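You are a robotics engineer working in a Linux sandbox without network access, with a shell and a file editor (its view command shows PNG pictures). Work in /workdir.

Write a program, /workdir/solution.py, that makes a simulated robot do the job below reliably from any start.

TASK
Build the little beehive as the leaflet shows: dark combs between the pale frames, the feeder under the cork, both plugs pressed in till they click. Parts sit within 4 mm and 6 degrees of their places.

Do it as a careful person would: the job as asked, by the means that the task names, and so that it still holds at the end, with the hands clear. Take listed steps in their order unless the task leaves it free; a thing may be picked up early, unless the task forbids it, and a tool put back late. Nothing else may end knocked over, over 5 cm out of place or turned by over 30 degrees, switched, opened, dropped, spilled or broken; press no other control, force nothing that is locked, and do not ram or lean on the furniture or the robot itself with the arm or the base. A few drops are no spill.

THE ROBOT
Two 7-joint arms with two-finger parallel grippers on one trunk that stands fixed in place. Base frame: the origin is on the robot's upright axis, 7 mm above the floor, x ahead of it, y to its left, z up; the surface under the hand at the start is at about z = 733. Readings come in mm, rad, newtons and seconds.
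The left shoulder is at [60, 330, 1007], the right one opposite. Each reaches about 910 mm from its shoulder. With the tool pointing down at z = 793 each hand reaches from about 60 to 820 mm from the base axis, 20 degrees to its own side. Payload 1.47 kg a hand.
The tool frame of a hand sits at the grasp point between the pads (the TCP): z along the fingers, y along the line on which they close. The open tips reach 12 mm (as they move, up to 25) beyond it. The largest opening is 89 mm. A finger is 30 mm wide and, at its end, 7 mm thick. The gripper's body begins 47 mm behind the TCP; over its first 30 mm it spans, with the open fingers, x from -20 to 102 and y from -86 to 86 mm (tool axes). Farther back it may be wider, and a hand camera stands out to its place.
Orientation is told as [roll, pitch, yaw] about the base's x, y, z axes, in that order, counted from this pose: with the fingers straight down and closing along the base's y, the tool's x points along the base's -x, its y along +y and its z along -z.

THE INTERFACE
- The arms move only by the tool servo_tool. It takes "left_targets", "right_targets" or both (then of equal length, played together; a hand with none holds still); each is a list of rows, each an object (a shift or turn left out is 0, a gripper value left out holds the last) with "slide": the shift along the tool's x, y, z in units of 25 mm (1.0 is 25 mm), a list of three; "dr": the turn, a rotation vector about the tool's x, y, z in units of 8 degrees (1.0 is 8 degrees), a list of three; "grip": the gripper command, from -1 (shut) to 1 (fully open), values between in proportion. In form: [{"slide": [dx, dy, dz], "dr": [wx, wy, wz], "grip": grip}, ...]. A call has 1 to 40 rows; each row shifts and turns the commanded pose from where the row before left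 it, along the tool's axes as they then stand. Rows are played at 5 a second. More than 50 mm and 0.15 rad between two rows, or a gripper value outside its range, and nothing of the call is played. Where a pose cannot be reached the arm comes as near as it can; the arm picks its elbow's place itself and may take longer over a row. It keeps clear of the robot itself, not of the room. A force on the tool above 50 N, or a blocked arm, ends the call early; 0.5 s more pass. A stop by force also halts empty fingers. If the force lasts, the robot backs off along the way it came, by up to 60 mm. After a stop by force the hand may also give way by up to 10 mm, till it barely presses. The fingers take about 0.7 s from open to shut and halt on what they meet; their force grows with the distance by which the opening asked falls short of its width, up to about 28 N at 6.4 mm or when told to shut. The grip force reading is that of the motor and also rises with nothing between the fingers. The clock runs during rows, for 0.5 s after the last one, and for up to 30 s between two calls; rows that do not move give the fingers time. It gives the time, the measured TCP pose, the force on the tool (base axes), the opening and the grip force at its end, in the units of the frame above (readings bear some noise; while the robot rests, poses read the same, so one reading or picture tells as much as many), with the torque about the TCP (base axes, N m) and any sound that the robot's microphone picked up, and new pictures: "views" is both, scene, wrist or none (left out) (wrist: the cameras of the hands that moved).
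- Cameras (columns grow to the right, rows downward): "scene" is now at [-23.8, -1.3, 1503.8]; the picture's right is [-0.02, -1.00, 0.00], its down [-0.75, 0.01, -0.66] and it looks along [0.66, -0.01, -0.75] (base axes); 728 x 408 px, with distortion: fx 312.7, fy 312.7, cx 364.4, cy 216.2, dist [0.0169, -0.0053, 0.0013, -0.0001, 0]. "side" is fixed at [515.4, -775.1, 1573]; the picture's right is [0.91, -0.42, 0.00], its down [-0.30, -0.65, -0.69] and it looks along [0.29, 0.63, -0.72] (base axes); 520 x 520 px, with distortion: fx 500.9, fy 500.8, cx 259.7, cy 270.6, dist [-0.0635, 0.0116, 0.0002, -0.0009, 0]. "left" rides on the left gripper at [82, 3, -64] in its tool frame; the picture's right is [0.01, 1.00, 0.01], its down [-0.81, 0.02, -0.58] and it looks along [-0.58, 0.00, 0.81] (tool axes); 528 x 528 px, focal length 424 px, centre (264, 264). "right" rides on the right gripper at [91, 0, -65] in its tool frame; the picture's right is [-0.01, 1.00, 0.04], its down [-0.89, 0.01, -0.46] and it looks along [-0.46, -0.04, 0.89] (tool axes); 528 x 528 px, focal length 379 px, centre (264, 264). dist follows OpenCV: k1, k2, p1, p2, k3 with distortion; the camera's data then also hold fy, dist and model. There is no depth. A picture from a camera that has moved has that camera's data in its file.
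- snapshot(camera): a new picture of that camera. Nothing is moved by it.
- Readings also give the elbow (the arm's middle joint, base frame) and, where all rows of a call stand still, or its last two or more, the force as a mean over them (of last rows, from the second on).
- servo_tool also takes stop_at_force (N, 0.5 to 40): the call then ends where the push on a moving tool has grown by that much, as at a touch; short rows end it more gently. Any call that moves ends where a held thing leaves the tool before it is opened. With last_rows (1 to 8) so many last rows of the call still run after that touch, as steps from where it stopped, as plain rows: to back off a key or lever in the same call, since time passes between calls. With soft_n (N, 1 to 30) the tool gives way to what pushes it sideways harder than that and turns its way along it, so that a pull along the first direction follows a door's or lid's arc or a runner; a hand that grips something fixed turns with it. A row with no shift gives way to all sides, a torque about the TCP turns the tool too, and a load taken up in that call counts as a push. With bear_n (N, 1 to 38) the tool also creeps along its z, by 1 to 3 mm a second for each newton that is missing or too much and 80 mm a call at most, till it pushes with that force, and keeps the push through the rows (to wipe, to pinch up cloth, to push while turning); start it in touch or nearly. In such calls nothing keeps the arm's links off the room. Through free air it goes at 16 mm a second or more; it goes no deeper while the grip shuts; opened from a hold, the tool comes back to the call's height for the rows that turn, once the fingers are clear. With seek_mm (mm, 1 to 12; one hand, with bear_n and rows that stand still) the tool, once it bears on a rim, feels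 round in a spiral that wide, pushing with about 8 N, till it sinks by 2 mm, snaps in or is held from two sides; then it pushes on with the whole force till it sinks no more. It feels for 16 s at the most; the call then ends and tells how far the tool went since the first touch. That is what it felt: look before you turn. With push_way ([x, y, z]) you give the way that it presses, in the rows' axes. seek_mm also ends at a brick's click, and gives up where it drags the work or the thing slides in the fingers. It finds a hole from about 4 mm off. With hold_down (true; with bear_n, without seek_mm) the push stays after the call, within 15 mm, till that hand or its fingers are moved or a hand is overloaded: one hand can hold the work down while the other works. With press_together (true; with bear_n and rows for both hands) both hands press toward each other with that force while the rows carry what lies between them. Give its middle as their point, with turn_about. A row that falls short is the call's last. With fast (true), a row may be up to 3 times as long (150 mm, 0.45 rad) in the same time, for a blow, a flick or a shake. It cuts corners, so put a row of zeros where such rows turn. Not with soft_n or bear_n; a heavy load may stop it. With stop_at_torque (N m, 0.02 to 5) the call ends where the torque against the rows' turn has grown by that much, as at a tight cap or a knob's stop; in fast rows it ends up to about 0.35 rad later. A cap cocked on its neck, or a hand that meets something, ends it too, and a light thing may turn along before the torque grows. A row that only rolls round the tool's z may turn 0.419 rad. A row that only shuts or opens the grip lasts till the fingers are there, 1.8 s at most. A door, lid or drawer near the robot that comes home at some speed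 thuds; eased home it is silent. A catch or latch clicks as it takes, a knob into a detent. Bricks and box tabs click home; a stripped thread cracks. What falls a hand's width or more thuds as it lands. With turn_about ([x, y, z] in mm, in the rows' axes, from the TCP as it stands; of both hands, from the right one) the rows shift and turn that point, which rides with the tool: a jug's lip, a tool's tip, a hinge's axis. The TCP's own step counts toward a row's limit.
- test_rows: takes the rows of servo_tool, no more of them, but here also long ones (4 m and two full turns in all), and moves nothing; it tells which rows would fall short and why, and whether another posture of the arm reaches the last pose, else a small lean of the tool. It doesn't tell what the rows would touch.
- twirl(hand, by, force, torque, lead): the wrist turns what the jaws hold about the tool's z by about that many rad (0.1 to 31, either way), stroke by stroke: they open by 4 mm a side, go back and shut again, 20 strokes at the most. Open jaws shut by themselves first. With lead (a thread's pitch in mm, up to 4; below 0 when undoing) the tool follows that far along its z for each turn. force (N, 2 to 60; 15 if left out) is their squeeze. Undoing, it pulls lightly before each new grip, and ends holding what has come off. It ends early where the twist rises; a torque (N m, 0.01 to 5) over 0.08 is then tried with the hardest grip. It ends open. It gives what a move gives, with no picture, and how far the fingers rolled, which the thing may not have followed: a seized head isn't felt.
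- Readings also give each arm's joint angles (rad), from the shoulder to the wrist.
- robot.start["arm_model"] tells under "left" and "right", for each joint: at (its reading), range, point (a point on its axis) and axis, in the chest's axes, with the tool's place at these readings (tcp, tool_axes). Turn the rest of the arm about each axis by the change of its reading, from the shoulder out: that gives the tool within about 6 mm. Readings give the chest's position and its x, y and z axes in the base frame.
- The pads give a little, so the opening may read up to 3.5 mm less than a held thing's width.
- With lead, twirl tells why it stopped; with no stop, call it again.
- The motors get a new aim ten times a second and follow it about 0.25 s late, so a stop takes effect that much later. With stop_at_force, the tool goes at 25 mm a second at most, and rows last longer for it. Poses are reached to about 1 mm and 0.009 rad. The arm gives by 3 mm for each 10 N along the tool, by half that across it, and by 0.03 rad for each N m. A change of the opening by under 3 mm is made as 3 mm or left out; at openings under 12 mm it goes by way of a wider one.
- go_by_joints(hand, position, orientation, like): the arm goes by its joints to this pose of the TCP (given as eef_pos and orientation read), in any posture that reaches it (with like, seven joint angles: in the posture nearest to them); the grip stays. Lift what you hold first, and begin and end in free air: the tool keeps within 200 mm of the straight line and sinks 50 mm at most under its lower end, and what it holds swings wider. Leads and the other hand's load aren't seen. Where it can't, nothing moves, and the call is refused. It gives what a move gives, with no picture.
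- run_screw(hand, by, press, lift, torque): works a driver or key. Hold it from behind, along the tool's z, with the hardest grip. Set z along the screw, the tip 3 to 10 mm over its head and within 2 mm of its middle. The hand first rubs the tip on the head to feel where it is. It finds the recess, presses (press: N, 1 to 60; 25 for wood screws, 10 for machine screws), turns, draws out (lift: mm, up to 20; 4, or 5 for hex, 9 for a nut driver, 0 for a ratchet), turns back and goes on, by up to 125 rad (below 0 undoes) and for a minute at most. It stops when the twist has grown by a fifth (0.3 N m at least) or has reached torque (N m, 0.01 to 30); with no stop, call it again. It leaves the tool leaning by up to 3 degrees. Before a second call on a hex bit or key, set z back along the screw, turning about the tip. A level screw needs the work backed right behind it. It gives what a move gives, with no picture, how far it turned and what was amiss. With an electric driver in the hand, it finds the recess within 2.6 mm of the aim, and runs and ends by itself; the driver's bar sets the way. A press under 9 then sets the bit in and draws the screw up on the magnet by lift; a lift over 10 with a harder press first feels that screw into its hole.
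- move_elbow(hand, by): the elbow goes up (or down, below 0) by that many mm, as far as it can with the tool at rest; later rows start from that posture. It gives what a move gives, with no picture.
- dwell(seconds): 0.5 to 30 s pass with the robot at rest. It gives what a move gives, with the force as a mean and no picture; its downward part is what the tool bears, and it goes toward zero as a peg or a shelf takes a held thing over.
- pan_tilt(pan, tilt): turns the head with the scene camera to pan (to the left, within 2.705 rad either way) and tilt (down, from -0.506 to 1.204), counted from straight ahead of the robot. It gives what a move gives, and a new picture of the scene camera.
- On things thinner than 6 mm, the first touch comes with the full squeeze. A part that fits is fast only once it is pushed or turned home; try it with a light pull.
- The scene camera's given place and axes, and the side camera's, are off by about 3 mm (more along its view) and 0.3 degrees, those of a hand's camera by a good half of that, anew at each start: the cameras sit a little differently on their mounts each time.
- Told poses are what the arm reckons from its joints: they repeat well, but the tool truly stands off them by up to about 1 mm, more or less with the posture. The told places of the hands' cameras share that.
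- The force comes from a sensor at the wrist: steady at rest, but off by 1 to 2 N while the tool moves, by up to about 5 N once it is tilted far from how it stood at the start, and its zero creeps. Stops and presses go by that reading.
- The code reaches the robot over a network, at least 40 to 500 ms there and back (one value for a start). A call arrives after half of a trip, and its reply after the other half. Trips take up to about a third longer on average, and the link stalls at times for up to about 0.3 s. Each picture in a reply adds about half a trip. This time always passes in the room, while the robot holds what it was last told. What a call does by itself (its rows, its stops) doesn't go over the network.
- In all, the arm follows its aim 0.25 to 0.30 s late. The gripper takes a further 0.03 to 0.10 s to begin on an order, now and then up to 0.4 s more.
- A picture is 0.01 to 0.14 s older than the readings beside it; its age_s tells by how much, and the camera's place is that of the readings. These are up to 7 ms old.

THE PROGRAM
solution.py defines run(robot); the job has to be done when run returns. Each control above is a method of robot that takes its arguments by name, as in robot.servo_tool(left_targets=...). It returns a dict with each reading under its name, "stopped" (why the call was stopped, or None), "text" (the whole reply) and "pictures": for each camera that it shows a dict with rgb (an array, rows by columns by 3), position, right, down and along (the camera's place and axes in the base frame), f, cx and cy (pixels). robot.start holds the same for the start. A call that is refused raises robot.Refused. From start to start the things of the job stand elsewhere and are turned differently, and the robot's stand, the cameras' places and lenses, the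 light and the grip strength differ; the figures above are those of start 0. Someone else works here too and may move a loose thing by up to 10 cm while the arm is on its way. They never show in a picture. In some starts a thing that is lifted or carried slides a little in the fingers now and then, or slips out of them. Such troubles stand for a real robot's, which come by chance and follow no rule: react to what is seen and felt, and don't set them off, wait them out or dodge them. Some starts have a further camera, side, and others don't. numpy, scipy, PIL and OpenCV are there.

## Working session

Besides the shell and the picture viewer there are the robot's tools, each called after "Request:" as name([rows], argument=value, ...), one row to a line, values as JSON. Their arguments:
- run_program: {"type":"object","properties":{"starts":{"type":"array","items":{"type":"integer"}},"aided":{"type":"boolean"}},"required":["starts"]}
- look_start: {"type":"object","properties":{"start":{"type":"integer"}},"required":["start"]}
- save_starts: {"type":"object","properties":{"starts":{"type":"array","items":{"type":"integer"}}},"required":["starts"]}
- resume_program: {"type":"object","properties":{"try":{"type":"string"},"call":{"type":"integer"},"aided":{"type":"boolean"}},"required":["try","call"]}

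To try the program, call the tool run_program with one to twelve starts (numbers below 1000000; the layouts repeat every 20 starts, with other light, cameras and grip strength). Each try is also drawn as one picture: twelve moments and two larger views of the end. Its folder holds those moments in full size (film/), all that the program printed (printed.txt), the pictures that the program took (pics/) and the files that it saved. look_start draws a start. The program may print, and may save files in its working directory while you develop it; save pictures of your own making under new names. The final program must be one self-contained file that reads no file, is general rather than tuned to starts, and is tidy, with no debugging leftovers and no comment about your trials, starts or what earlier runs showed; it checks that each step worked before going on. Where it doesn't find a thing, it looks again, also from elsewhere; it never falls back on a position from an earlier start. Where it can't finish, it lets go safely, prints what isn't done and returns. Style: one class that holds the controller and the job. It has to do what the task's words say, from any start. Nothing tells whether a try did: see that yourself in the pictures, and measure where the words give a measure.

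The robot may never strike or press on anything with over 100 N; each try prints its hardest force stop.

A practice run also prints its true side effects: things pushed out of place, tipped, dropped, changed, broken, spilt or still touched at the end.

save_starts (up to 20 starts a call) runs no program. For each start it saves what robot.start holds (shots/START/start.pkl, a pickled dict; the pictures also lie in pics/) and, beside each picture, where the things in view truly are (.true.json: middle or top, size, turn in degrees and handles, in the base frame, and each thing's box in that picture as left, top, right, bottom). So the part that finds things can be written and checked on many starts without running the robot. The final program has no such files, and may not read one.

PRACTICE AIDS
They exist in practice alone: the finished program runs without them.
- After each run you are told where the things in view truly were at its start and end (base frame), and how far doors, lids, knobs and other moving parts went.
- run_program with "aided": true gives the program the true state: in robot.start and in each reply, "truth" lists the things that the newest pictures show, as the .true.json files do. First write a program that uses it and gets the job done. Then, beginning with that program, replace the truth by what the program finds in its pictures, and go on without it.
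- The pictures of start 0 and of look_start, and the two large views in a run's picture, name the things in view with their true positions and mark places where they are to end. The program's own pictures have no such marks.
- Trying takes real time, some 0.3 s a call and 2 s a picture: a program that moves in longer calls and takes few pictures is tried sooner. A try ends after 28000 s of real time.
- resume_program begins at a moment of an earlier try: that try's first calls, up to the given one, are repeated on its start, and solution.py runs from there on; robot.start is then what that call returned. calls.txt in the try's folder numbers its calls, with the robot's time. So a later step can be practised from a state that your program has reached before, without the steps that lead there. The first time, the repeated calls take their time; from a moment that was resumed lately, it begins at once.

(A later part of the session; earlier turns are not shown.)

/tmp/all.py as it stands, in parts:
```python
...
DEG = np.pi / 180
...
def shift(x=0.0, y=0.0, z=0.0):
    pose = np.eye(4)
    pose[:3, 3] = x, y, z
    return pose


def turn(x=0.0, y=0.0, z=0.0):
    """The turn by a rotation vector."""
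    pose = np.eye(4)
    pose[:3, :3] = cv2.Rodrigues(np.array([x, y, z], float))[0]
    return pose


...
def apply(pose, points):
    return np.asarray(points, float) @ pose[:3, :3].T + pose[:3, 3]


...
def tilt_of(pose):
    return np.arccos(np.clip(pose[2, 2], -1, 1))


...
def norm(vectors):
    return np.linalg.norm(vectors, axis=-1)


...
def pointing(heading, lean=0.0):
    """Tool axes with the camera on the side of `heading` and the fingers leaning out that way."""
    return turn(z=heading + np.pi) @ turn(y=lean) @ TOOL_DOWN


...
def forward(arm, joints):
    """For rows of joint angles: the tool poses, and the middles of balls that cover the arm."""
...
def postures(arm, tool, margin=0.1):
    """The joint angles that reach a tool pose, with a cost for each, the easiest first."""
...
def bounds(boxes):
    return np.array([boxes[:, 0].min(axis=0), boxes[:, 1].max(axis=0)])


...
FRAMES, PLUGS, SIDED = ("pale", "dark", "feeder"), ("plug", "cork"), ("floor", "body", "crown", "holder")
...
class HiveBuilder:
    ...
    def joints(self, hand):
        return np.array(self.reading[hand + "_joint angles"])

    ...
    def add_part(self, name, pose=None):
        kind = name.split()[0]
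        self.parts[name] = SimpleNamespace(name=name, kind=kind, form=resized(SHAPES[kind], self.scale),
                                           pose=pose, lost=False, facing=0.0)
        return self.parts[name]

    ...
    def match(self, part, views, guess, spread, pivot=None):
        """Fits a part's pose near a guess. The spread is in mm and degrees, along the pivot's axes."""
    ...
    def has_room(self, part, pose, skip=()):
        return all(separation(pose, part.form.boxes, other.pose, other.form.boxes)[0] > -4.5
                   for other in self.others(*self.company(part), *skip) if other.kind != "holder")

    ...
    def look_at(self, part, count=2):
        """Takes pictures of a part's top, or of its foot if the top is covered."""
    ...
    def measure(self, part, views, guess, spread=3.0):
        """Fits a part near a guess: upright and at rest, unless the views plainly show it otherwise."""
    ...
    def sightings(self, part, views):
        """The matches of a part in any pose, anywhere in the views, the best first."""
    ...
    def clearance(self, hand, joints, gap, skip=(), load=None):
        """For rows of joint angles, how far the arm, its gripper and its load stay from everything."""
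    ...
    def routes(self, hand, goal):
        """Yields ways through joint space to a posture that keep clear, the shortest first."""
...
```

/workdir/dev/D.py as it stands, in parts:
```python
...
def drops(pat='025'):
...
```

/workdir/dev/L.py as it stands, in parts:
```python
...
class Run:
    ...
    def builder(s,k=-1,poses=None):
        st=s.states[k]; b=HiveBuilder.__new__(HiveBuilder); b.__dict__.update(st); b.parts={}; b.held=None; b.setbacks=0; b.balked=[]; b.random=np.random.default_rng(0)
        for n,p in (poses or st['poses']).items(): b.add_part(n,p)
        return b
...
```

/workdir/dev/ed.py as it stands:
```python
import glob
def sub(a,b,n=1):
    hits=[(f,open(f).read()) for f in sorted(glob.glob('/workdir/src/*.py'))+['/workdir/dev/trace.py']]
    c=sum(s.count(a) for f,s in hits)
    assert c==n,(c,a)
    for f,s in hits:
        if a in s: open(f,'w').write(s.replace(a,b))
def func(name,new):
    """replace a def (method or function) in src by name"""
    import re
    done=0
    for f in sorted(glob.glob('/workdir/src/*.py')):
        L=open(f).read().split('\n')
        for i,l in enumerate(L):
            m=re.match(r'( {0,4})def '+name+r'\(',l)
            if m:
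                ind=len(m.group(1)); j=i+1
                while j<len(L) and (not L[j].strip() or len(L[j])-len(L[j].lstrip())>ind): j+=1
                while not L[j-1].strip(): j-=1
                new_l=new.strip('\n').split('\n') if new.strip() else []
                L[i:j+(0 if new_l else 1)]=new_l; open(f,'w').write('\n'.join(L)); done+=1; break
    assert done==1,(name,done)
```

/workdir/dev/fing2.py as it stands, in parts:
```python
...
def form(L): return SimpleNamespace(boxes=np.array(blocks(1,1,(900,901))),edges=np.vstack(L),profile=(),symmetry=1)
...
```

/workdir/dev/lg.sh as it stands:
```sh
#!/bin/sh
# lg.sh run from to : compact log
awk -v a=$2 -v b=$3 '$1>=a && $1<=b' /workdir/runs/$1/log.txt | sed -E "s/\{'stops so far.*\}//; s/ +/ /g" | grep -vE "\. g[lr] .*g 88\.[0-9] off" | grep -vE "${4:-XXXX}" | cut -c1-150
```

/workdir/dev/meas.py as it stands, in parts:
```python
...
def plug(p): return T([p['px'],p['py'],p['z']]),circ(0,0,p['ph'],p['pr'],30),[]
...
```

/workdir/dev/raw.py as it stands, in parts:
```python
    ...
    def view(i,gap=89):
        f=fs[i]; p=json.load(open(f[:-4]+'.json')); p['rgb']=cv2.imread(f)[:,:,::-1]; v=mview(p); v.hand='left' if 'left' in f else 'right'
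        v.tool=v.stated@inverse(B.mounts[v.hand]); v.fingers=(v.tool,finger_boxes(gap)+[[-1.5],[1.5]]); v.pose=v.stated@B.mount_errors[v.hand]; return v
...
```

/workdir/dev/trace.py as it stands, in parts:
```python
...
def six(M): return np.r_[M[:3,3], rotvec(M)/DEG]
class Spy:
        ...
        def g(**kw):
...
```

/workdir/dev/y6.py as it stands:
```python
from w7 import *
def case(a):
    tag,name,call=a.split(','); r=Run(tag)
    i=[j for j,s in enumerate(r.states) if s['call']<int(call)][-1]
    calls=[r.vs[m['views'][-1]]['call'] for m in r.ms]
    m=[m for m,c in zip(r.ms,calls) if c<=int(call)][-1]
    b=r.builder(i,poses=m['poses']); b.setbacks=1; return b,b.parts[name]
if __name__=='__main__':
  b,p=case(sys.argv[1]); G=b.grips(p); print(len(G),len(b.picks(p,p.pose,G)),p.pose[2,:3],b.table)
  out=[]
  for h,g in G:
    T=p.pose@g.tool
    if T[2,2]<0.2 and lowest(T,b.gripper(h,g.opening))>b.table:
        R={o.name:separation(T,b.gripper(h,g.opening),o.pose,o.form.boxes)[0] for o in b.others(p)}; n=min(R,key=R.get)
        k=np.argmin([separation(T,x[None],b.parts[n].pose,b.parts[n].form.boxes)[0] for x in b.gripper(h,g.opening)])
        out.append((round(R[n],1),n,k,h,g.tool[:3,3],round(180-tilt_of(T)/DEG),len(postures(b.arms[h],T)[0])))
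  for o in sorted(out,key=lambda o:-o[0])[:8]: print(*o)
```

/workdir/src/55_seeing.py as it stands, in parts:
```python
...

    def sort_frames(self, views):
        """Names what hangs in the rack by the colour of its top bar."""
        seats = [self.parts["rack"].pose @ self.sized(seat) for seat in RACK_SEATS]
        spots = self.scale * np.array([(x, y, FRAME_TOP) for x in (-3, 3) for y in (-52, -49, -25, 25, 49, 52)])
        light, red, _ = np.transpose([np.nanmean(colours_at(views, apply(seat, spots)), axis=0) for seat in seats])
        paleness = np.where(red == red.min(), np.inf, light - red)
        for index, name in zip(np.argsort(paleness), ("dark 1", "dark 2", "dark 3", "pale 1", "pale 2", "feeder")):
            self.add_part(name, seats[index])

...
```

View /workdir/v/a.png

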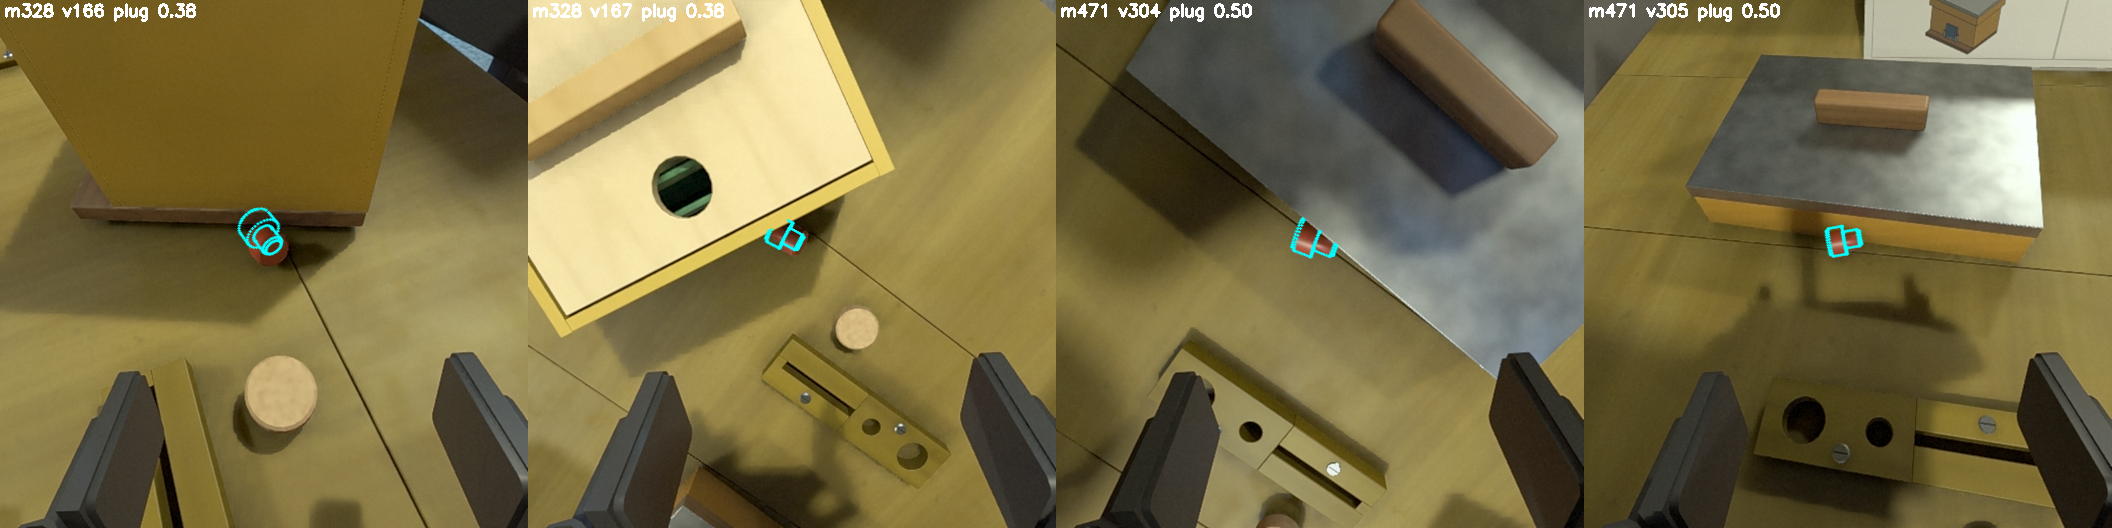

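```bash
cd /workdir && sh dev/lg.sh 033_start111 427 467 | cut -c1-110 | head -24; sh dev/lg.sh 033_start111 585 603 | cut -c1-110 | tail -12; grep -E "^(599|600|601|602|603|606|607|608)\b" runs/033_start111/calls.txt | cut -c1-330; grep -E "^(597|599|601) " runs/033_start111/log.txt
```

```text
450 m320 plug v160+5 q 0.44 w 0.33 n 274 d [-6.7 -0.2 -5.6 -0.7 -3 0]
450 m321 plug v160+5 q 0.36 w 0.30 n 284 d [-4.3 1.5 0 0 0 0] UNSURE
450 m322 plug v160+5 q 0.36 w 0.35 n 276 d [0.9 0.1 0 0 0 0] UNSURE
450 m323 plug v160+5 q 0.40 w 0.32 n 275 d [-0.2 2 0.3 -6.7 7.2 -1.3]
460 m324 plug v166+3 q 0.38 w 0.33 n 320 d [0.6 1.1 -3.1 -2.1 4.1 1.6]
460 m325 plug v166+3 q 0.37 w 0.27 n 339 d [-0.8 2.2 -1 -1.3 -0.4 -2.9]
460 m326 plug v166+3 q 0.38 w 0.32 n 361 d [-1.9 0.5 4 3.6 -0.6 8]
460 m327 plug v166+3 q 0.36 w 0.30 n 385 d [0.1 -1.2 7.1 7.7 -4.5 -3.3]
460 m328 plug v166+3 q 0.38 w 0.32 n 362 d [0 0 0 0.1 0 0.3]
467 m329 crown v170+2 q 0.76 w 0.72 n 726 d [0.6 -0.1 0.5 -0.1 -0.2 0]
467 m330 crown v170+2 q 0.73 w 0.70 n 726 d [0.6 -0.1 0 0 0 0]
467 m331 crown v170+2 q 0.73 w 0.70 n 726 d [0.1 0 0 0 0 0]
467 SHOVE plug [536.4 112.7 757.4] tilt 94
467 SETBACK no hand can get at the plug
585 . gl at [481.2 -23 1112.2] F [-0.2 0.8 -0.4] g 88.7 DQ 0.20 off [0.8 0.4 -0.1 0.2]
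592 m380 crown v225+3 q 0.75 w 0.68 n 859 d [0.1 -0.3 -0.1 0.1 0.1 0]
592 m381 crown v225+3 q 0.75 w 0.70 n 861 d [0.1 -0.3 0 0 0 0]
592 m382 crown v225+3 q 0.75 w 0.70 n 861 d [-0.1 0.1 0 0 0 0]
602 m383 crown v229+4 q 0.68 w 0.65 n 1117 d [0 0.4 0 0 0 0]
602 m384 crown v229+4 q 0.62 w 0.54 n 1116 d [0 0.3 0 0 0 0]
602 SHOVE plug [545.5 109.4 744.1] tilt 64
602 SETBACK no hand can get at the plug
603 . gl at [547.3 139.9 889.2] F [0.8 -2.3 10.6] g 87.3 the force on the tool passed its limit at 70 N (the r
603 SETBACK the arm was stopped on its way
599 1134.7 s go_by_joints
600 1135.0 s snapshot
601 1138.3 s go_by_joints
602 1138.6 s snapshot
603 1152.3 s go_by_joints
606 1160.5 s go_by_joints
607 1162.0 s go_by_joints
608 1164.1 s go_by_joints
597    . gl at [545.7 -44.3 1088.8] F [-0.4 0.5 -0.3] g 88.7 off [0.5 -0.3 -0.6 0.2]
599    . gl at [536.5 0.6 1088.7] F [0 0.3 -0.4] g 88.7 off [0 0.2 -0.7 0.1]
601    . gl at [511.2 -74.3 1088.6] F [-0.2 0.7 -0.3] g 88.7 off [0 -0.6 -0.8 0.1]
```

```bash
cd /workdir && sh dev/lg.sh 033_start111 537 584 | cut -c1-110 | head -8; cd dev; cat > /tmp/t.py <<'E'
from y6 import *
r=Run('033_start111')
for s in r.states:
    if 530<s['call']<690: print(s['call'],[six(s['poses'][n]).round(0) for n in ('floor','body','crown')],s['reading']['left_joint angles'])
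i=[j for j,s in enumerate(r.states) if s['call']==602][0]
b=r.builder(i); 
class Stop(Exception): pass
def trav(hand,goal,gap=None):
    stops=next(b.routes(hand,goal)); print(hand,stops); st=[b.joints(hand),*stops]
    path=np.vstack([np.linspace(a,c,12) for a,c in zip(st,st[1:])]); print(np.c_[forward(b.arms[hand],path)[0][:,:3,3],b.clearance(hand,path,89)]); raise Stop
b.travel=trav; b.setbacks=8
try: b.look_at(b.parts['plug'],3)
except Stop: pass
E
PYTHONPATH=. python /tmp/t.py; grep -E "^(603|607|608) " ../runs/033_start111/log.txt
```

```text
544 m352 plug v203+2 q 0.39 w 0.33 n 263 d [2 0.4 -1.5 7.8 -1.8 7.9]
556 m353 plug v206+5 q 0.48 w 0.39 n 239 d [0.3 -1.1 -6.1 -6.1 1.4 0]
556 m354 plug v206+5 q 0.36 w 0.36 n 246 d [-0.4 0.3 0 0 0 0] UNSURE
556 m355 plug v206+5 q 0.34 w 0.35 n 245 d [-1.6 0.5 0 0 0 0] UNSURE
556 m356 plug v206+5 q 0.65 w 0.55 n 252 d [2.6 -1.3 -1.7 18.2 -3.2 10.8]
566 m357 plug v212+3 q 0.41 w 0.37 n 309 d [1.6 2.4 -2.5 -3.2 4.4 -4]
566 m358 plug v212+3 q 0.39 w 0.32 n 275 d [-2.9 -0.7 -1.8 -2 -1.9 6.8]
566 m359 plug v212+3 q 0.39 w 0.36 n 321 d [-5.7 0.3 3.6 2.8 -0.5 8.3]
603    . gl at [547.3 139.9 889.2] F [0.8 -2.3 10.6] g 87.3 the force on the tool passed its limit at 70 N (the readings are from after the stop) {'stops so far': '1, the hardest at 70 N', 'stopped (left hand)': 'the force on the tool passed its limit at 70 N (the readings are from after the stop); the commanded pose is now the measured one'} off [64.6 -34.3 47.1 9.5]
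603 SETBACK the arm was stopped on its way
607    . gl at [433.7 107.8 895.4] F [0 2.1 1.9] g 89.3 DQ 1.06 the force on the tool passed its limit at 63 N (the readings are from after the stop) {'stops so far': '2, the hardest at 70 N', 'stopped (left hand)': 'the force on the tool passed its limit at 63 N (the readings are from after the stop); the commanded pose is now the measured one'} off [-2.5 -42.7 82 16.2]
607 SETBACK the arm was stopped on its way
608    . gl at [444.2 60.6 892.9] F [0.2 2.9 3.7] g 88.7 DQ 1.01 the force on the tool passed its limit at 77 N (the readings are from after the stop) {'stops so far': '3, the hardest at 77 N', 'stopped (left hand)': 'the force on the tool passed its limit at 77 N (the readings are from after the stop); the commanded pose is now the measured one'} off [-23.7 -73.7 21.3 34.3]
608 SETBACK the arm was stopped on its wayTraceback (most recent call last):
  File "/tmp/t.py", line 1, in <module>
    from y6 import *
  File "/workdir/dev/y6.py", line 1, in <module>
    from w7 import *
  File "/workdir/dev/w7.py", line 1, in <module>
    from L import *
  File "/workdir/dev/L.py", line 4, in <module>
    _src=''.join(open(f).read() for f in sorted(glob.glob('/workdir/src/[1-8]*.py'))); open('/tmp/all.py','w').write(_src); exec(compile(_src,'/tmp/all.py','exec'))
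                                                                                                                            ~~~~^^^^^^^^^^^^^^^^^^^^^^^^^^^^^^^^^^^^
  File "/tmp/all.py", line 11, in <module>
    import cv2
ModuleNotFoundError: No module named 'cv2'
```

```bash
cd /workdir/dev; cat > py <<'E'
#!/bin/sh
cd /workdir/dev; PYTHONPATH=/workdir/dev:$PYTHONPATH exec python "$@"
E
chmod +x py; ./py /tmp/t.py
```

```text
536 [array([485., -21., 742.,  -0.,  -0.,  53.]), array([472., -12., 763.,   0.,   0.,  53.]), array([471., -11., 873.,   0.,   0.,  53.])] [0.689, 0.099, 0.086, 1.522, -0.012, 1.522, -1.843]
602 [array([513., -42., 742.,  -0.,   0.,  37.]), array([503., -29., 763.,   0.,   0.,  37.]), array([502., -29., 873.,   0.,   0.,  37.])] [0.73, 0.536, 0.002, 0.96, -0.002, 1.649, -0.318]
605 [array([513., -42., 742.,  -0.,   0.,  37.]), array([503., -29., 763.,   0.,   0.,  37.]), array([502., -29., 873.,   0.,   0.,  37.])] [-0.332, 0.213, 0.244, 2.307, -1.702, -0.604, 0.691]
607 [array([513., -42., 742.,  -0.,   0.,  37.]), array([503., -29., 763.,   0.,   0.,  37.]), array([502., -29., 873.,   0.,   0.,  37.])] [-0.747, 1.311, 1.178, 2.904, -0.122, -1.487, -1.237]
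610 [array([513., -42., 742.,  -0.,   0.,  37.]), array([503., -29., 763.,   0.,   0.,  37.]), array([502., -29., 873.,   0.,   0.,  37.])] [-0.689, 0.955, 1.042, 2.953, -0.284, -1.354, -0.86]
677 [array([497., -35., 742.,  -0.,  -0.,  89.]), array([481., -36., 763.,   0.,   0.,  89.]), array([480., -36., 873.,   0.,   0.,  88.])] [0.719, 0.234, -0.096, 1.398, 0.024, 1.513, 2.199]
left [[-0.1   0.54  0.12  1.58  0.61  1.49 -2.27]
 [-0.1   0.64  0.13  1.63  0.61  1.36 -2.35]]
[[ 510.99  -74.1  1087.79   50.  ]
 [ 524.35  -50.9  1066.23   50.  ]
 [ 535.69  -27.12 1045.78   50.  ]
 [ 545.11   -2.98 1026.49   50.  ]
 [ 552.74   21.31 1008.38   50.  ]
 [ 558.7    45.57  991.44   50.  ]
 [ 563.17   69.67  975.66   50.  ]
 [ 566.28   93.52  961.01   50.  ]
 [ 568.18  117.06  947.43   50.  ]
 [ 569.01  140.24  934.88   50.  ]
 [ 568.87  163.07  923.29   50.  ]
 [ 567.87  185.55  912.56   50.  ]
 [ 567.87  185.55  912.56   50.  ]
 [ 568.28  185.52  906.21   50.  ]
 [ 568.61  185.49  899.85   50.  ]
 [ 568.85  185.47  893.49   50.  ]
 [ 569.02  185.45  887.13   50.  ]
 [ 569.1   185.45  880.76   50.  ]
 [ 569.1   185.45  874.39   50.  ]
 [ 569.02  185.45  868.02   50.  ]
 [ 568.85  185.47  861.65   50.  ]
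 [ 568.61  185.49  855.29   50.  ]
 [ 568.28  185.52  848.92   50.  ]
 [ 567.87  185.55  842.56   50.  ]]
```

```bash
cd /workdir/dev; awk '$1>=556 && $1<=571' ../runs/033_start111/log.txt | grep -v " m[0-9]" | cut -c1-130; cat > /tmp/t.py <<'E'
from y6 import *
r=Run('033_start111')
i=[j for j,s in enumerate(r.states) if s['call']==602][0]
b=r.builder(i); hand='left'; P=b.parts['plug']; c=apply(P.pose,12*Z)
best=[]
for heading, lean, far in itertools.product(range(0, 360, 30), (0, 20, 45, 62), (1, 1.25, 1.6)):
    tool = pointing(heading * DEG, lean * DEG); span=167
    tool[:3, 3] = c - apply(tool @ b.mounts[hand], [0, -0.06 * span * far, span * far])
    best.append((norm(tool[:3,3]-[482.7,174.2,842.1]),heading,lean,tool))
d,h,l,tool=min(best,key=lambda x:x[0]); print(d,h,l); tool[:3,3]=[482.7,174.2,842.1]
J,C=postures(b.arms[hand],tool); print(J[0],C[0])
path=np.linspace(b.joints(hand),J[0],21); print(np.c_[forward(b.arms[hand],path)[0][:,:3,3],b.clearance(hand,path,89)])
E
./py /tmp/t.py
```

```text
557    . gl at [531.6 69.2 929.6] F [-0.1 0.1 -0.6] g 88.7 off [0.1 -0.1 0 0.3]
559    . gl at [566.4 90.6 929.9] F [-0.2 0.1 -0.5] g 88.7 off [0 -0.4 -0.2 0.1]
561    . gl at [564.5 215.8 961.7] F [0.1 0.1 -0.3] g 88.7 off [0 0 -0.2 0.1]
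562    . gl at [526.6 210.5 814] F [0.2 0.6 0.2] g 88.7 off [0 -0.4 -0.3 0.2]
564    . gl at [613.2 481 893.2] F [-0.1 -0.3 -0.5] g 88.7 off [0 -0.1 0 0.1]
565    . gl at [454.4 220.1 863.2] F [0.3 0.8 0.1] g 88.7 off [-0.8 0.4 0.2 0.3]
567    . gl at [491 -59.2 1107.3] F [0.4 0.4 -0.6] g 88.7 off [-0.5 -0.6 -0.2 0]
569    . gl at [492.8 50.8 1107.8] F [-0.4 0 -0.3] g 88.7 off [0.2 -0.2 0.3 0.2]
571    . gl at [478 -33.5 1112.7] F [-0.1 -0.2 0] g 88.7 off [0.3 0.2 0.2 0.3]
6.927270224349553 300 45
[-0.43  0.38  0.28  2.4  -1.66 -0.63  0.55] 0.7193397360942605
[[ 510.99  -74.1  1087.79   50.  ]
 [ 554.72  -47.39 1072.26   50.  ]
 [ 594.38  -18.49 1058.3    50.  ]
 [ 629.64   11.38 1045.67   50.  ]
 [ 660.3    41.09 1034.05   50.  ]
 [ 686.25   69.67 1022.98   50.  ]
 [ 707.45   96.31 1012.     50.  ]
 [ 723.87  120.39 1000.65   50.  ]
 [ 735.45  141.47  988.53   50.  ]
 [ 742.12  159.3   975.33   50.  ]
 [ 743.78  173.78  960.94   50.  ]
 [ 740.28  184.93  945.37   50.  ]
 [ 731.5   192.86  928.87   50.  ]
 [ 717.35  197.77  911.86   50.  ]
 [ 697.8   199.92  894.95   50.  ]
 [ 672.95  199.6   878.9    50.  ]
 [ 643.01  197.15  864.57   43.15]
 [ 608.37  192.94  852.87   45.5 ]
 [ 569.59  187.4   844.7    39.96]
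 [ 527.41  180.98  840.88   50.  ]
 [ 482.7   174.2   842.1    50.  ]]
```

```bash
cd /workdir; cat runs/03[23]*/log.txt | grep -c " g[lr] "; grep -h "DQ" runs/03[23]*/log.txt | sed -E 's/.*DQ ([0-9.]+).*/\1/' | sort -n | awk '{h[int($1*4)/4]++} END{for(k in h) print k,h[k]}' | sort -n | tr '\n' ';'; echo; grep -E "DQ (0\.[6-9]|[1-9])" runs/03[23]*/log.txt | sed -E 's/F \[.*\] g//; s/off.*//' | cut -c6-110 | head -30; grep -c REFUSED runs/033*/log.txt | tr '\n' ' '; awk '/go_by/{d=$2-p; if(d>7) print FILENAME,$1,d} {p=$2}' runs/033*/calls.txt | head -30 | tr '\n' ';'
```

```text
6432
0 142;0.25 70;0.5 6;0.75 7;1 4;1.25 3;
032_start1/log.txt:659    . gl at [501.9 155.4 938.8]  37.7 DQ 0.88 
032_start1/log.txt:686    . gl at [500.7 150.1 941.5]  38.0 DQ 0.90 
032_start1/log.txt:737    . gl at [502 149.5 939.9]  37.7 DQ 0.86 
032_start13/log.txt:359    . gr at [472.4 -87 1003.8]  88.8 DQ 0.80 
032_start14/log.txt:330    . gr at [409.9 -10.1 1010.1]  88.7 DQ 0.66 
032_start2/log.txt:366    . gr at [383.6 22.2 997.6]  88.8 DQ 0.86 
032_start3/log.txt:292    . gl at [370.2 -28.5 999.3]  88.8 DQ 1.17 
032_start4/log.txt:740    . gl at [513 479.5 929.4]  37.2 DQ 1.28 
032_start4/log.txt:765    . gl at [513.8 483.7 935.1]  37.2 DQ 1.32 
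032_start4/log.txt:844    . gl at [470.3 439.9 942.6]  88.8 DQ 1.16 
033_start111/log.txt:606    . gl at [463.9 152.2 948.3]  88.7 DQ 1.33 {'stops so far': '1, the hardest at
033_start111/log.txt:607    . gl at [433.7 107.8 895.4]  89.3 DQ 1.06 the force on the tool passed its li
033_start111/log.txt:608    . gl at [444.2 60.6 892.9]  88.7 DQ 1.01 the force on the tool passed its lim
033_start111/log.txt:656    . gl at [434.2 142.6 1258]  88.7 DQ 0.88 {'stops so far': '3, the hardest at 
033_start113/log.txt:227    . gr at [431.5 -34.2 999.3]  88.7 DQ 0.93 
runs/033_start108/log.txt:0 runs/033_start109/log.txt:0 runs/033_start110/log.txt:3 runs/033_start111/log.txt:0 runs/033_start112/log.txt:0 runs/033_start113/log.txt:0 runs/033_start114/log.txt:0 runs/033_start115/log.txt:0 runs/033_start116/log.txt:0 runs/033_start117/log.txt:0 runs/033_start118/log.txt:0 runs/033_start119/log.txt:0 runs/033_start108/calls.txt 35 19.3;runs/033_start108/calls.txt 62 16.5;runs/033_start109/calls.txt 35 20.6;runs/033_start109/calls.txt 63 14.1;runs/033_start109/calls.txt 170 18;runs/033_start109/calls.txt 317 17;runs/033_start110/calls.txt 35 19.1;runs/033_start111/calls.txt 35 18.2;runs/033_start111/calls.txt 352 10.2;runs/033_start111/calls.txt 468 14.3;runs/033_start111/calls.txt 482 17.1;runs/033_start111/calls.txt 496 17.6;runs/033_start111/calls.txt 510 12.7;runs/033_start111/calls.txt 523 12.6;runs/033_start111/calls.txt 537 14.8;runs/033_start111/calls.txt 585 12.3;runs/033_start111/calls.txt 603 13.7;runs/033_start111/calls.txt 660 14.1;runs/033_start111/calls.txt 678 8.4;runs/033_start111/calls.txt 721 9.8;runs/033_start112/calls.txt 35 18.9;runs/033_start112/calls.txt 268 11.6;runs/033_start112/calls.txt 458 7.1;runs/033_start113/calls.txt 35 19.1;runs/033_start114/calls.txt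 35 19.1;runs/033_start114/calls.txt 109 7.1;runs/033_start115/calls.txt 35 25.4;runs/033_start115/calls.txt 537 16.1;runs/033_start116/calls.txt 35 20.8;runs/033_start117/calls.txt 35 19.7;
```

```bash
cd /workdir/dev; cat D.py c3.py; sed -n 135,202p ../src/40_vision.py
```

```text
from L import *
def drops(pat='025'):
    for d in sorted(glob.glob(f'/workdir/runs/{pat}_start*')):
        r=Run(d.split('/')[-1]); 
        for k,st in enumerate(r.states):
            if 'drop' in st:
                kind=st['drop'].split()[0]; c=apply(st['at'],bounds(SHAPES[kind].boxes).mean(0))
                tr={tuple(t['centre']):t for i in st['views'] for t in r.vs[i]['truth'] if KIND.get(t['name'])==kind}
                old=[np.array(t['centre']) for i in range(max(0,st['views'][0]-40),st['views'][0]) for t in r.vs[i]['truth'] if KIND.get(t['name'])==kind]
                ts=sorted(tr.values(),key=lambda t:(min(norm(o-t['centre']) for o in old)<1.5)*200+norm(c-t['centre']))
                yield r,k,st,c,(ts[0] if ts else None)
if __name__=='__main__':
    for n,(r,k,st,c,t) in enumerate(drops()):
        print(n,r.d.split('start')[-1],st['drop'],(c-[0,0,st['table']]).round().astype(int).tolist(),*(('moved',round(norm((c-t['centre'])[:2])),'z',round(t['centre'][2]-st['table']),'tilt',t['tilt']) if t else ()),end=' | ')
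    print(t)
from D import *
all_=list(drops())
for n in map(int,sys.argv[1:]):
    r,k,st,c,t=all_[n]; B=r.builder(k); vs=[r.view(i) for i in st['views']]; p=B.add_part(st['drop'],st['at']); p.lost=True; t0=time.time()
    f=f'/tmp/sight{n}.pkl'
    if not os.path.exists(f): pickle.dump([x for x in B.sightings(p,vs) if B.has_room(p,x.pose)],open(f,'wb'))
    rs=pickle.load(open(f,'rb')); t1=time.time()
    mid=lambda x:apply(x.pose,bounds(p.form.boxes).mean(0))
    hit=[i for i,x in enumerate(rs) if norm(mid(x)-t['centre'])<20]
    s=f"{n} {st['drop']} t{t['tilt']} z{t['centre'][2]-B.table:.0f} {t1-t0:.0f}s n{len(rs)}"
    if hit:
        x=rs[hit[0]]; p.pose=x.pose; p.lost=False
        if p.kind=='slide': B.find_teeth(p,vs)
        pick,spot=B.plan(p)
        s+=f" #{hit[0]} q{x.quality:.2f} w{x.weakest:.2f} e{norm(mid(x)-t['centre']):.0f} t{tilt_of(p.pose)/DEG:.0f} plan {time.time()-t1:.0f}s "+(f"{pick.hand[0]} w{pick.grip.width:.0f} c{pick.cost:.1f} "+('direct' if spot is None else f'{spot[:2,3].round()} t{tilt_of(spot)/DEG:.0f}') if pick else f'NONE {len(B.picks(p,p.pose,B.grips(p)))} at {mid(x)[:2].round()}')
    elif rs: s+=f" MISS q{rs[0].quality:.2f} w{rs[0].weakest:.2f}"
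    print(s,flush=True)
# Poses of the left hand that show its half of the table: x, y, z, heading and lean.
SURVEY = ((520, 300, 1040, -110, -5), (600, 60, 1040, -60, 0), (450, 150, 1200, 0, 30), (660, 110, 1210, 0, 32),
          (680, 400, 1210, 0, 32), (700, 300, 1040, 0, 60), (620, 420, 1040, 80, 0), (430, 480, 1200, 10, 30))
CELL = 4.0
GRID = np.stack(np.meshgrid(100 + CELL * np.arange(288), -800 + CELL * np.arange(400), indexing="ij"), axis=-1)


def picture_edges(view):
    """A picture's edge pixels: their mask, their strengths, and rays through each and through the next along it."""
    if view.edges is None:
        dx, dy = (cv2.Scharr(view.image, cv2.CV_32F, k, 1 - k) / 32 for k in (1, 0))
        mask = cv2.Canny(np.int16(2000 * dx), np.int16(2000 * dy), 30, 70, L2gradient=True) > 0
        double = np.sum((dx + 1j * dy) ** 2, axis=2)
        power, angles = np.abs(double[mask]), np.angle(ndimage.gaussian_filter(double, 1.5)[mask]) / 2
        pixels = np.argwhere(mask)[:, ::-1] - view.centre
        rays = np.insert([pixels, pixels + np.c_[-np.sin(angles), np.cos(angles)]], 2, view.f, axis=2)
        view.edges = SimpleNamespace(mask=mask, strengths=power / (power + 0.035 ** 2), rays=rays)
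    return view.edges


def edge_map(views, height):
    """The pictures' edges cast on a level plane, as complex numbers with twice their direction."""
    total, seen = 0, 0.7
    for view in views:
        edges = picture_edges(view)
        rays = edges.rays @ view.pose[:3, :3].T
        eye = view.pose[:3, 3]
        start, end = (eye[:2] - GRID[0, 0] + rays[..., :2] * (height - eye[2]) / np.minimum(rays[..., 2:], -1)) / CELL
        piece = (end - start) @ [1, 1j]
        cells = np.round(start).astype(int)
        inside = ((cells >= 0) & (cells < GRID.shape[:2])).all(axis=1)
        field = np.zeros(GRID.shape[:2], np.complex64)
        np.add.at(field, tuple(cells[inside].T), (edges.strengths * piece ** 2 / np.abs(piece))[inside])
        field = cv2.GaussianBlur(field.view(np.float32).reshape(GRID.shape), (0, 0), 0.9) @ np.complex64([1, 1j])
        total = total + field / np.maximum(np.abs(field), 0.3)
        coarse = apply(inverse(view.pose), np.insert(GRID[::4, ::4], 2, height, axis=2))
        seen = seen + in_picture(view, project(view, coarse))
    return total / np.kron(seen, np.ones((4, 4)))


def likely_places(maps, edges, yaws):
    """Where level edge pieces match the edge maps: rows of x, y, yaw and score, the best first.

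    maps(height) gives the Fourier transform of the edge map at a height over the table.
    """
    edges = edges[np.abs(edges[:, 5]) < 0.3 * norm(edges[:, 3:])]
    levels = 3 * np.round(edges[:, 2] / 3)
    pieces = edges[:, 3] + 1j * edges[:, 4]
    weights = pieces ** 2 / np.abs(pieces) / np.abs(pieces).sum()
    found = []
    for yaw in yaws:
        cells = np.round(apply(turn(z=yaw), edges[:, :3])[:, :2] / CELL).astype(int)
        product = 0
        for level in np.unique(levels):
            template = np.zeros(GRID.shape[:2], np.complex64)
            np.add.at(template, tuple(cells[levels == level].T), weights[levels == level] * np.exp(2j * yaw))
            product = product + maps(level) * np.conj(fft.fft2(template))
        scores = np.float32(fft.ifft2(product).real)
        peaks = (scores == cv2.dilate(scores, np.ones((5, 5)))) & (scores >= 0.3 * scores.max())
        found.append(np.c_[GRID[peaks], np.full(peaks.sum(), yaw), scores[peaks]])
    found = np.vstack(found)
    return found[np.argsort(-found[:, 3])[:20000]]


def edges_from_above(form, rest):
    """The pieces of a resting shape that a view from above shows, in the axes of the table."""
    edges = edges_from(form, apply(inverse(rest), [0, 0, 600]))
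    return np.c_[apply(rest, edges[:, :3]), edges[:, 3:] @ rest[:3, :3].T]
```

```bash
cd /workdir/dev; cat > /tmp/e.py <<'E'
from ed import *
sub('''    def sort_frames(self, views):
''','''    def find_lie(self, plug, views):
        """Tries all the ways in which a plug may lie about where it was sighted, and keeps the best."""
        middle = bounds(plug.form.boxes).mean(axis=0)
        axes = [turn(z=yaw * DEG) @ turn(y=tilt * DEG) @ shift(*-middle)
                for tilt, step in ((0, 360), (35, 60), (80, 30), (140, 60), (180, 360)) for yaw in range(0, 360, step)]
        poses = [plug.pose] + [shift(*apply(plug.pose, middle)) @ axis for axis in axes]
        for spread, count in ((5, 4), (3, 1)):
            results = [self.match(plug, views, pose, (spread,) * 3 + (1.5 * spread,) * 3) for pose in poses]
            poses = [result.pose for result in sorted(results, key=lambda result: -result.merit)[:count]]
        plug.pose = poses[0]

    def sort_frames(self, views):
''')
E
./py /tmp/e.py; cat > /tmp/t.py <<'E'
from D import *
r=Run('033_start111')
for k in (320,328,352,357,471):
    m=r.ms[k]; b=r.builder(poses=m['poses']); p=b.add_part('plug',m['pose']); vs=[r.view(i) for i in m['views']]; t=time.time()
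    b.find_lie(p,vs); x=b.measure(p,vs,p.pose); print(k,f"{m['q']:.2f} -> {x.quality:.2f} {x.weakest:.2f}",apply(p.pose,12*Z)-b.table*Z,round(tilt_of(p.pose)/DEG),f'{time.time()-t:.0f}s')
for n,(r,k,st,c,t) in enumerate(drops()):
    if st['drop'] not in PLUGS or t is None: continue
    B=r.builder(k); vs=[r.view(i) for i in st['views']]; p=B.add_part(st['drop'],st['at']); p.lost=True
    rs=[x for x in B.sightings(p,vs) if B.has_room(p,x.pose)]
    if not rs: print(n,'none'); continue
    mid=bounds(p.form.boxes).mean(0); p.pose=rs[0].pose; B.find_lie(p,vs); x=B.measure(p,vs,p.pose)
    print(n,p.name,t['tilt'],*[f"q{y.quality:.2f} e{norm(apply(y.pose,mid)-t['centre']):.1f} t{tilt_of(y.pose)/DEG:.0f};" for y in (rs[0],x)])
E
./py /tmp/t.py
```

```text
320 0.44 -> 0.66 0.63 [537.03 102.7    9.52] 71 3s
328 0.38 -> 0.64 0.61 [536.75 102.8    8.74] 70 2s
352 0.39 -> 0.62 0.60 [536.71 102.82   8.84] 70 2s
357 0.41 -> 0.61 0.56 [536.72 102.77   8.95] 70 2s
471 0.50 -> 0.49 0.41 [777.06 246.35  10.26] 89 2s
12 plug 90 q0.58 e1.2 t91; q0.57 e1.2 t90;
13 cork 180 q0.64 e1.6 t180; q0.64 e1.8 t180;
20 plug 180 q0.50 e0.8 t178; q0.50 e0.9 t178;
26 plug 69 q0.51 e0.5 t75; q0.51 e0.5 t74;
27 cork 180 q0.54 e1.3 t178; q0.54 e1.3 t178;
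34 plug 69 q0.72 e1.1 t71; q0.72 e1.1 t71;
35 cork 180 q0.50 e1.6 t179; q0.50 e1.6 t178;
40 plug 90 q0.59 e0.6 t92; q0.59 e0.6 t91;
46 plug 69 q0.56 e1.9 t85; q0.59 e0.8 t65;
```

```bash
cd /workdir; for f in runs/02[4-7]*/log.txt runs/03[23]*/log.txt; do awk '/DOWN crown/{s=s" "$5} /SEAT crown/{if(s!="")printf "%s %s z%s |",s,substr($4,1,1),$7; s=""}' $f; done | cut -c1-2500; echo;  for f in runs/03[23]*/log.txt; do awk '/DOWN body/{s=s" "$5} /SEAT body/{if(s!="")printf "%s %s |",s,substr($4,1,1); s=""}' $f; done; echo; for f in runs/03[23]*/log.txt; do awk '/DOWN roof/{s=s" "$5} /SEAT roof/{if(s!="")printf "%s %s |",s,substr($4,1,1); s=""}' $f; done
```

```text
 1.6 1.6 F z2.3 | 2.8 5.7 0.7 T z0 | 6.1 4.9 3.1 6.8 7.0 1.3 T z0 | 1.5 T z0 | 3.1 -0.2 T z0 | 0.0 T z0 | 0.1 T z0 | 0.3 T z0 | 0.5 T z0 | 0.8 T z0 | 1.0 T z0 | 0.6 T z0 | 6.2 1.1 T z0 | 1.3 T z0 | -0.3 T z0 | 1.2 T z0 | 0.6 T z0 | 4.8 0.8 T z0 | 5.0 0.4 T z0 | 1.3 T z0 | 0.9 T z0 | 3.0 0.6 T z0 | 0.4 T z0 | 0.8 T z0 | 0.8 T z0 | 2.6 2.4 1.0 T z0 | 0.9 T z0 | 0.8 T z0 | -0.3 T z0 | 0.1 T z0 | 0.8 T z0 | 0.7 T z0 | 0.9 T z0 | 0.4 T z0 | 2.2 F z3.2 | 2.7 0.9 T z0 | 1.1 T z0 | 3.3 0.3 T z0 | -0.5 T z0 | 0.8 T z0 | 2.2 T z0 | 3.8 4.2 2.2 F z3 | 0.7 T z0 | 1.4 T z0 | 1.9 F z4.2 | 5.1 0.7 T z0 | 7.4 1.9 T z0 | 0.1 T z0 |

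 0.7 T | -0.1 T | -2.7 T | 1.0 T | 0.8 T | 0.3 T | 0.4 T | 1.6 T | 0.4 T | -1.1 T | 0.2 0.6 T | 0.5 T | -2.1 -0.8 T | -0.3 T | 0.8 T | -0.3 T | 0.5 T | -0.8 T | 0.5 T | -1.4 T | 0.5 T | 0.5 T | 0.7 T | 0.7 T |
 0.4 T | -0.2 T | 1.7 T | 0.9 T | -0.6 T | 2.3 T | 2.6 T | 1.2 0.1 T | 0.7 0.8 T | 1.4 T | 0.1 T | 3.0 T |
```

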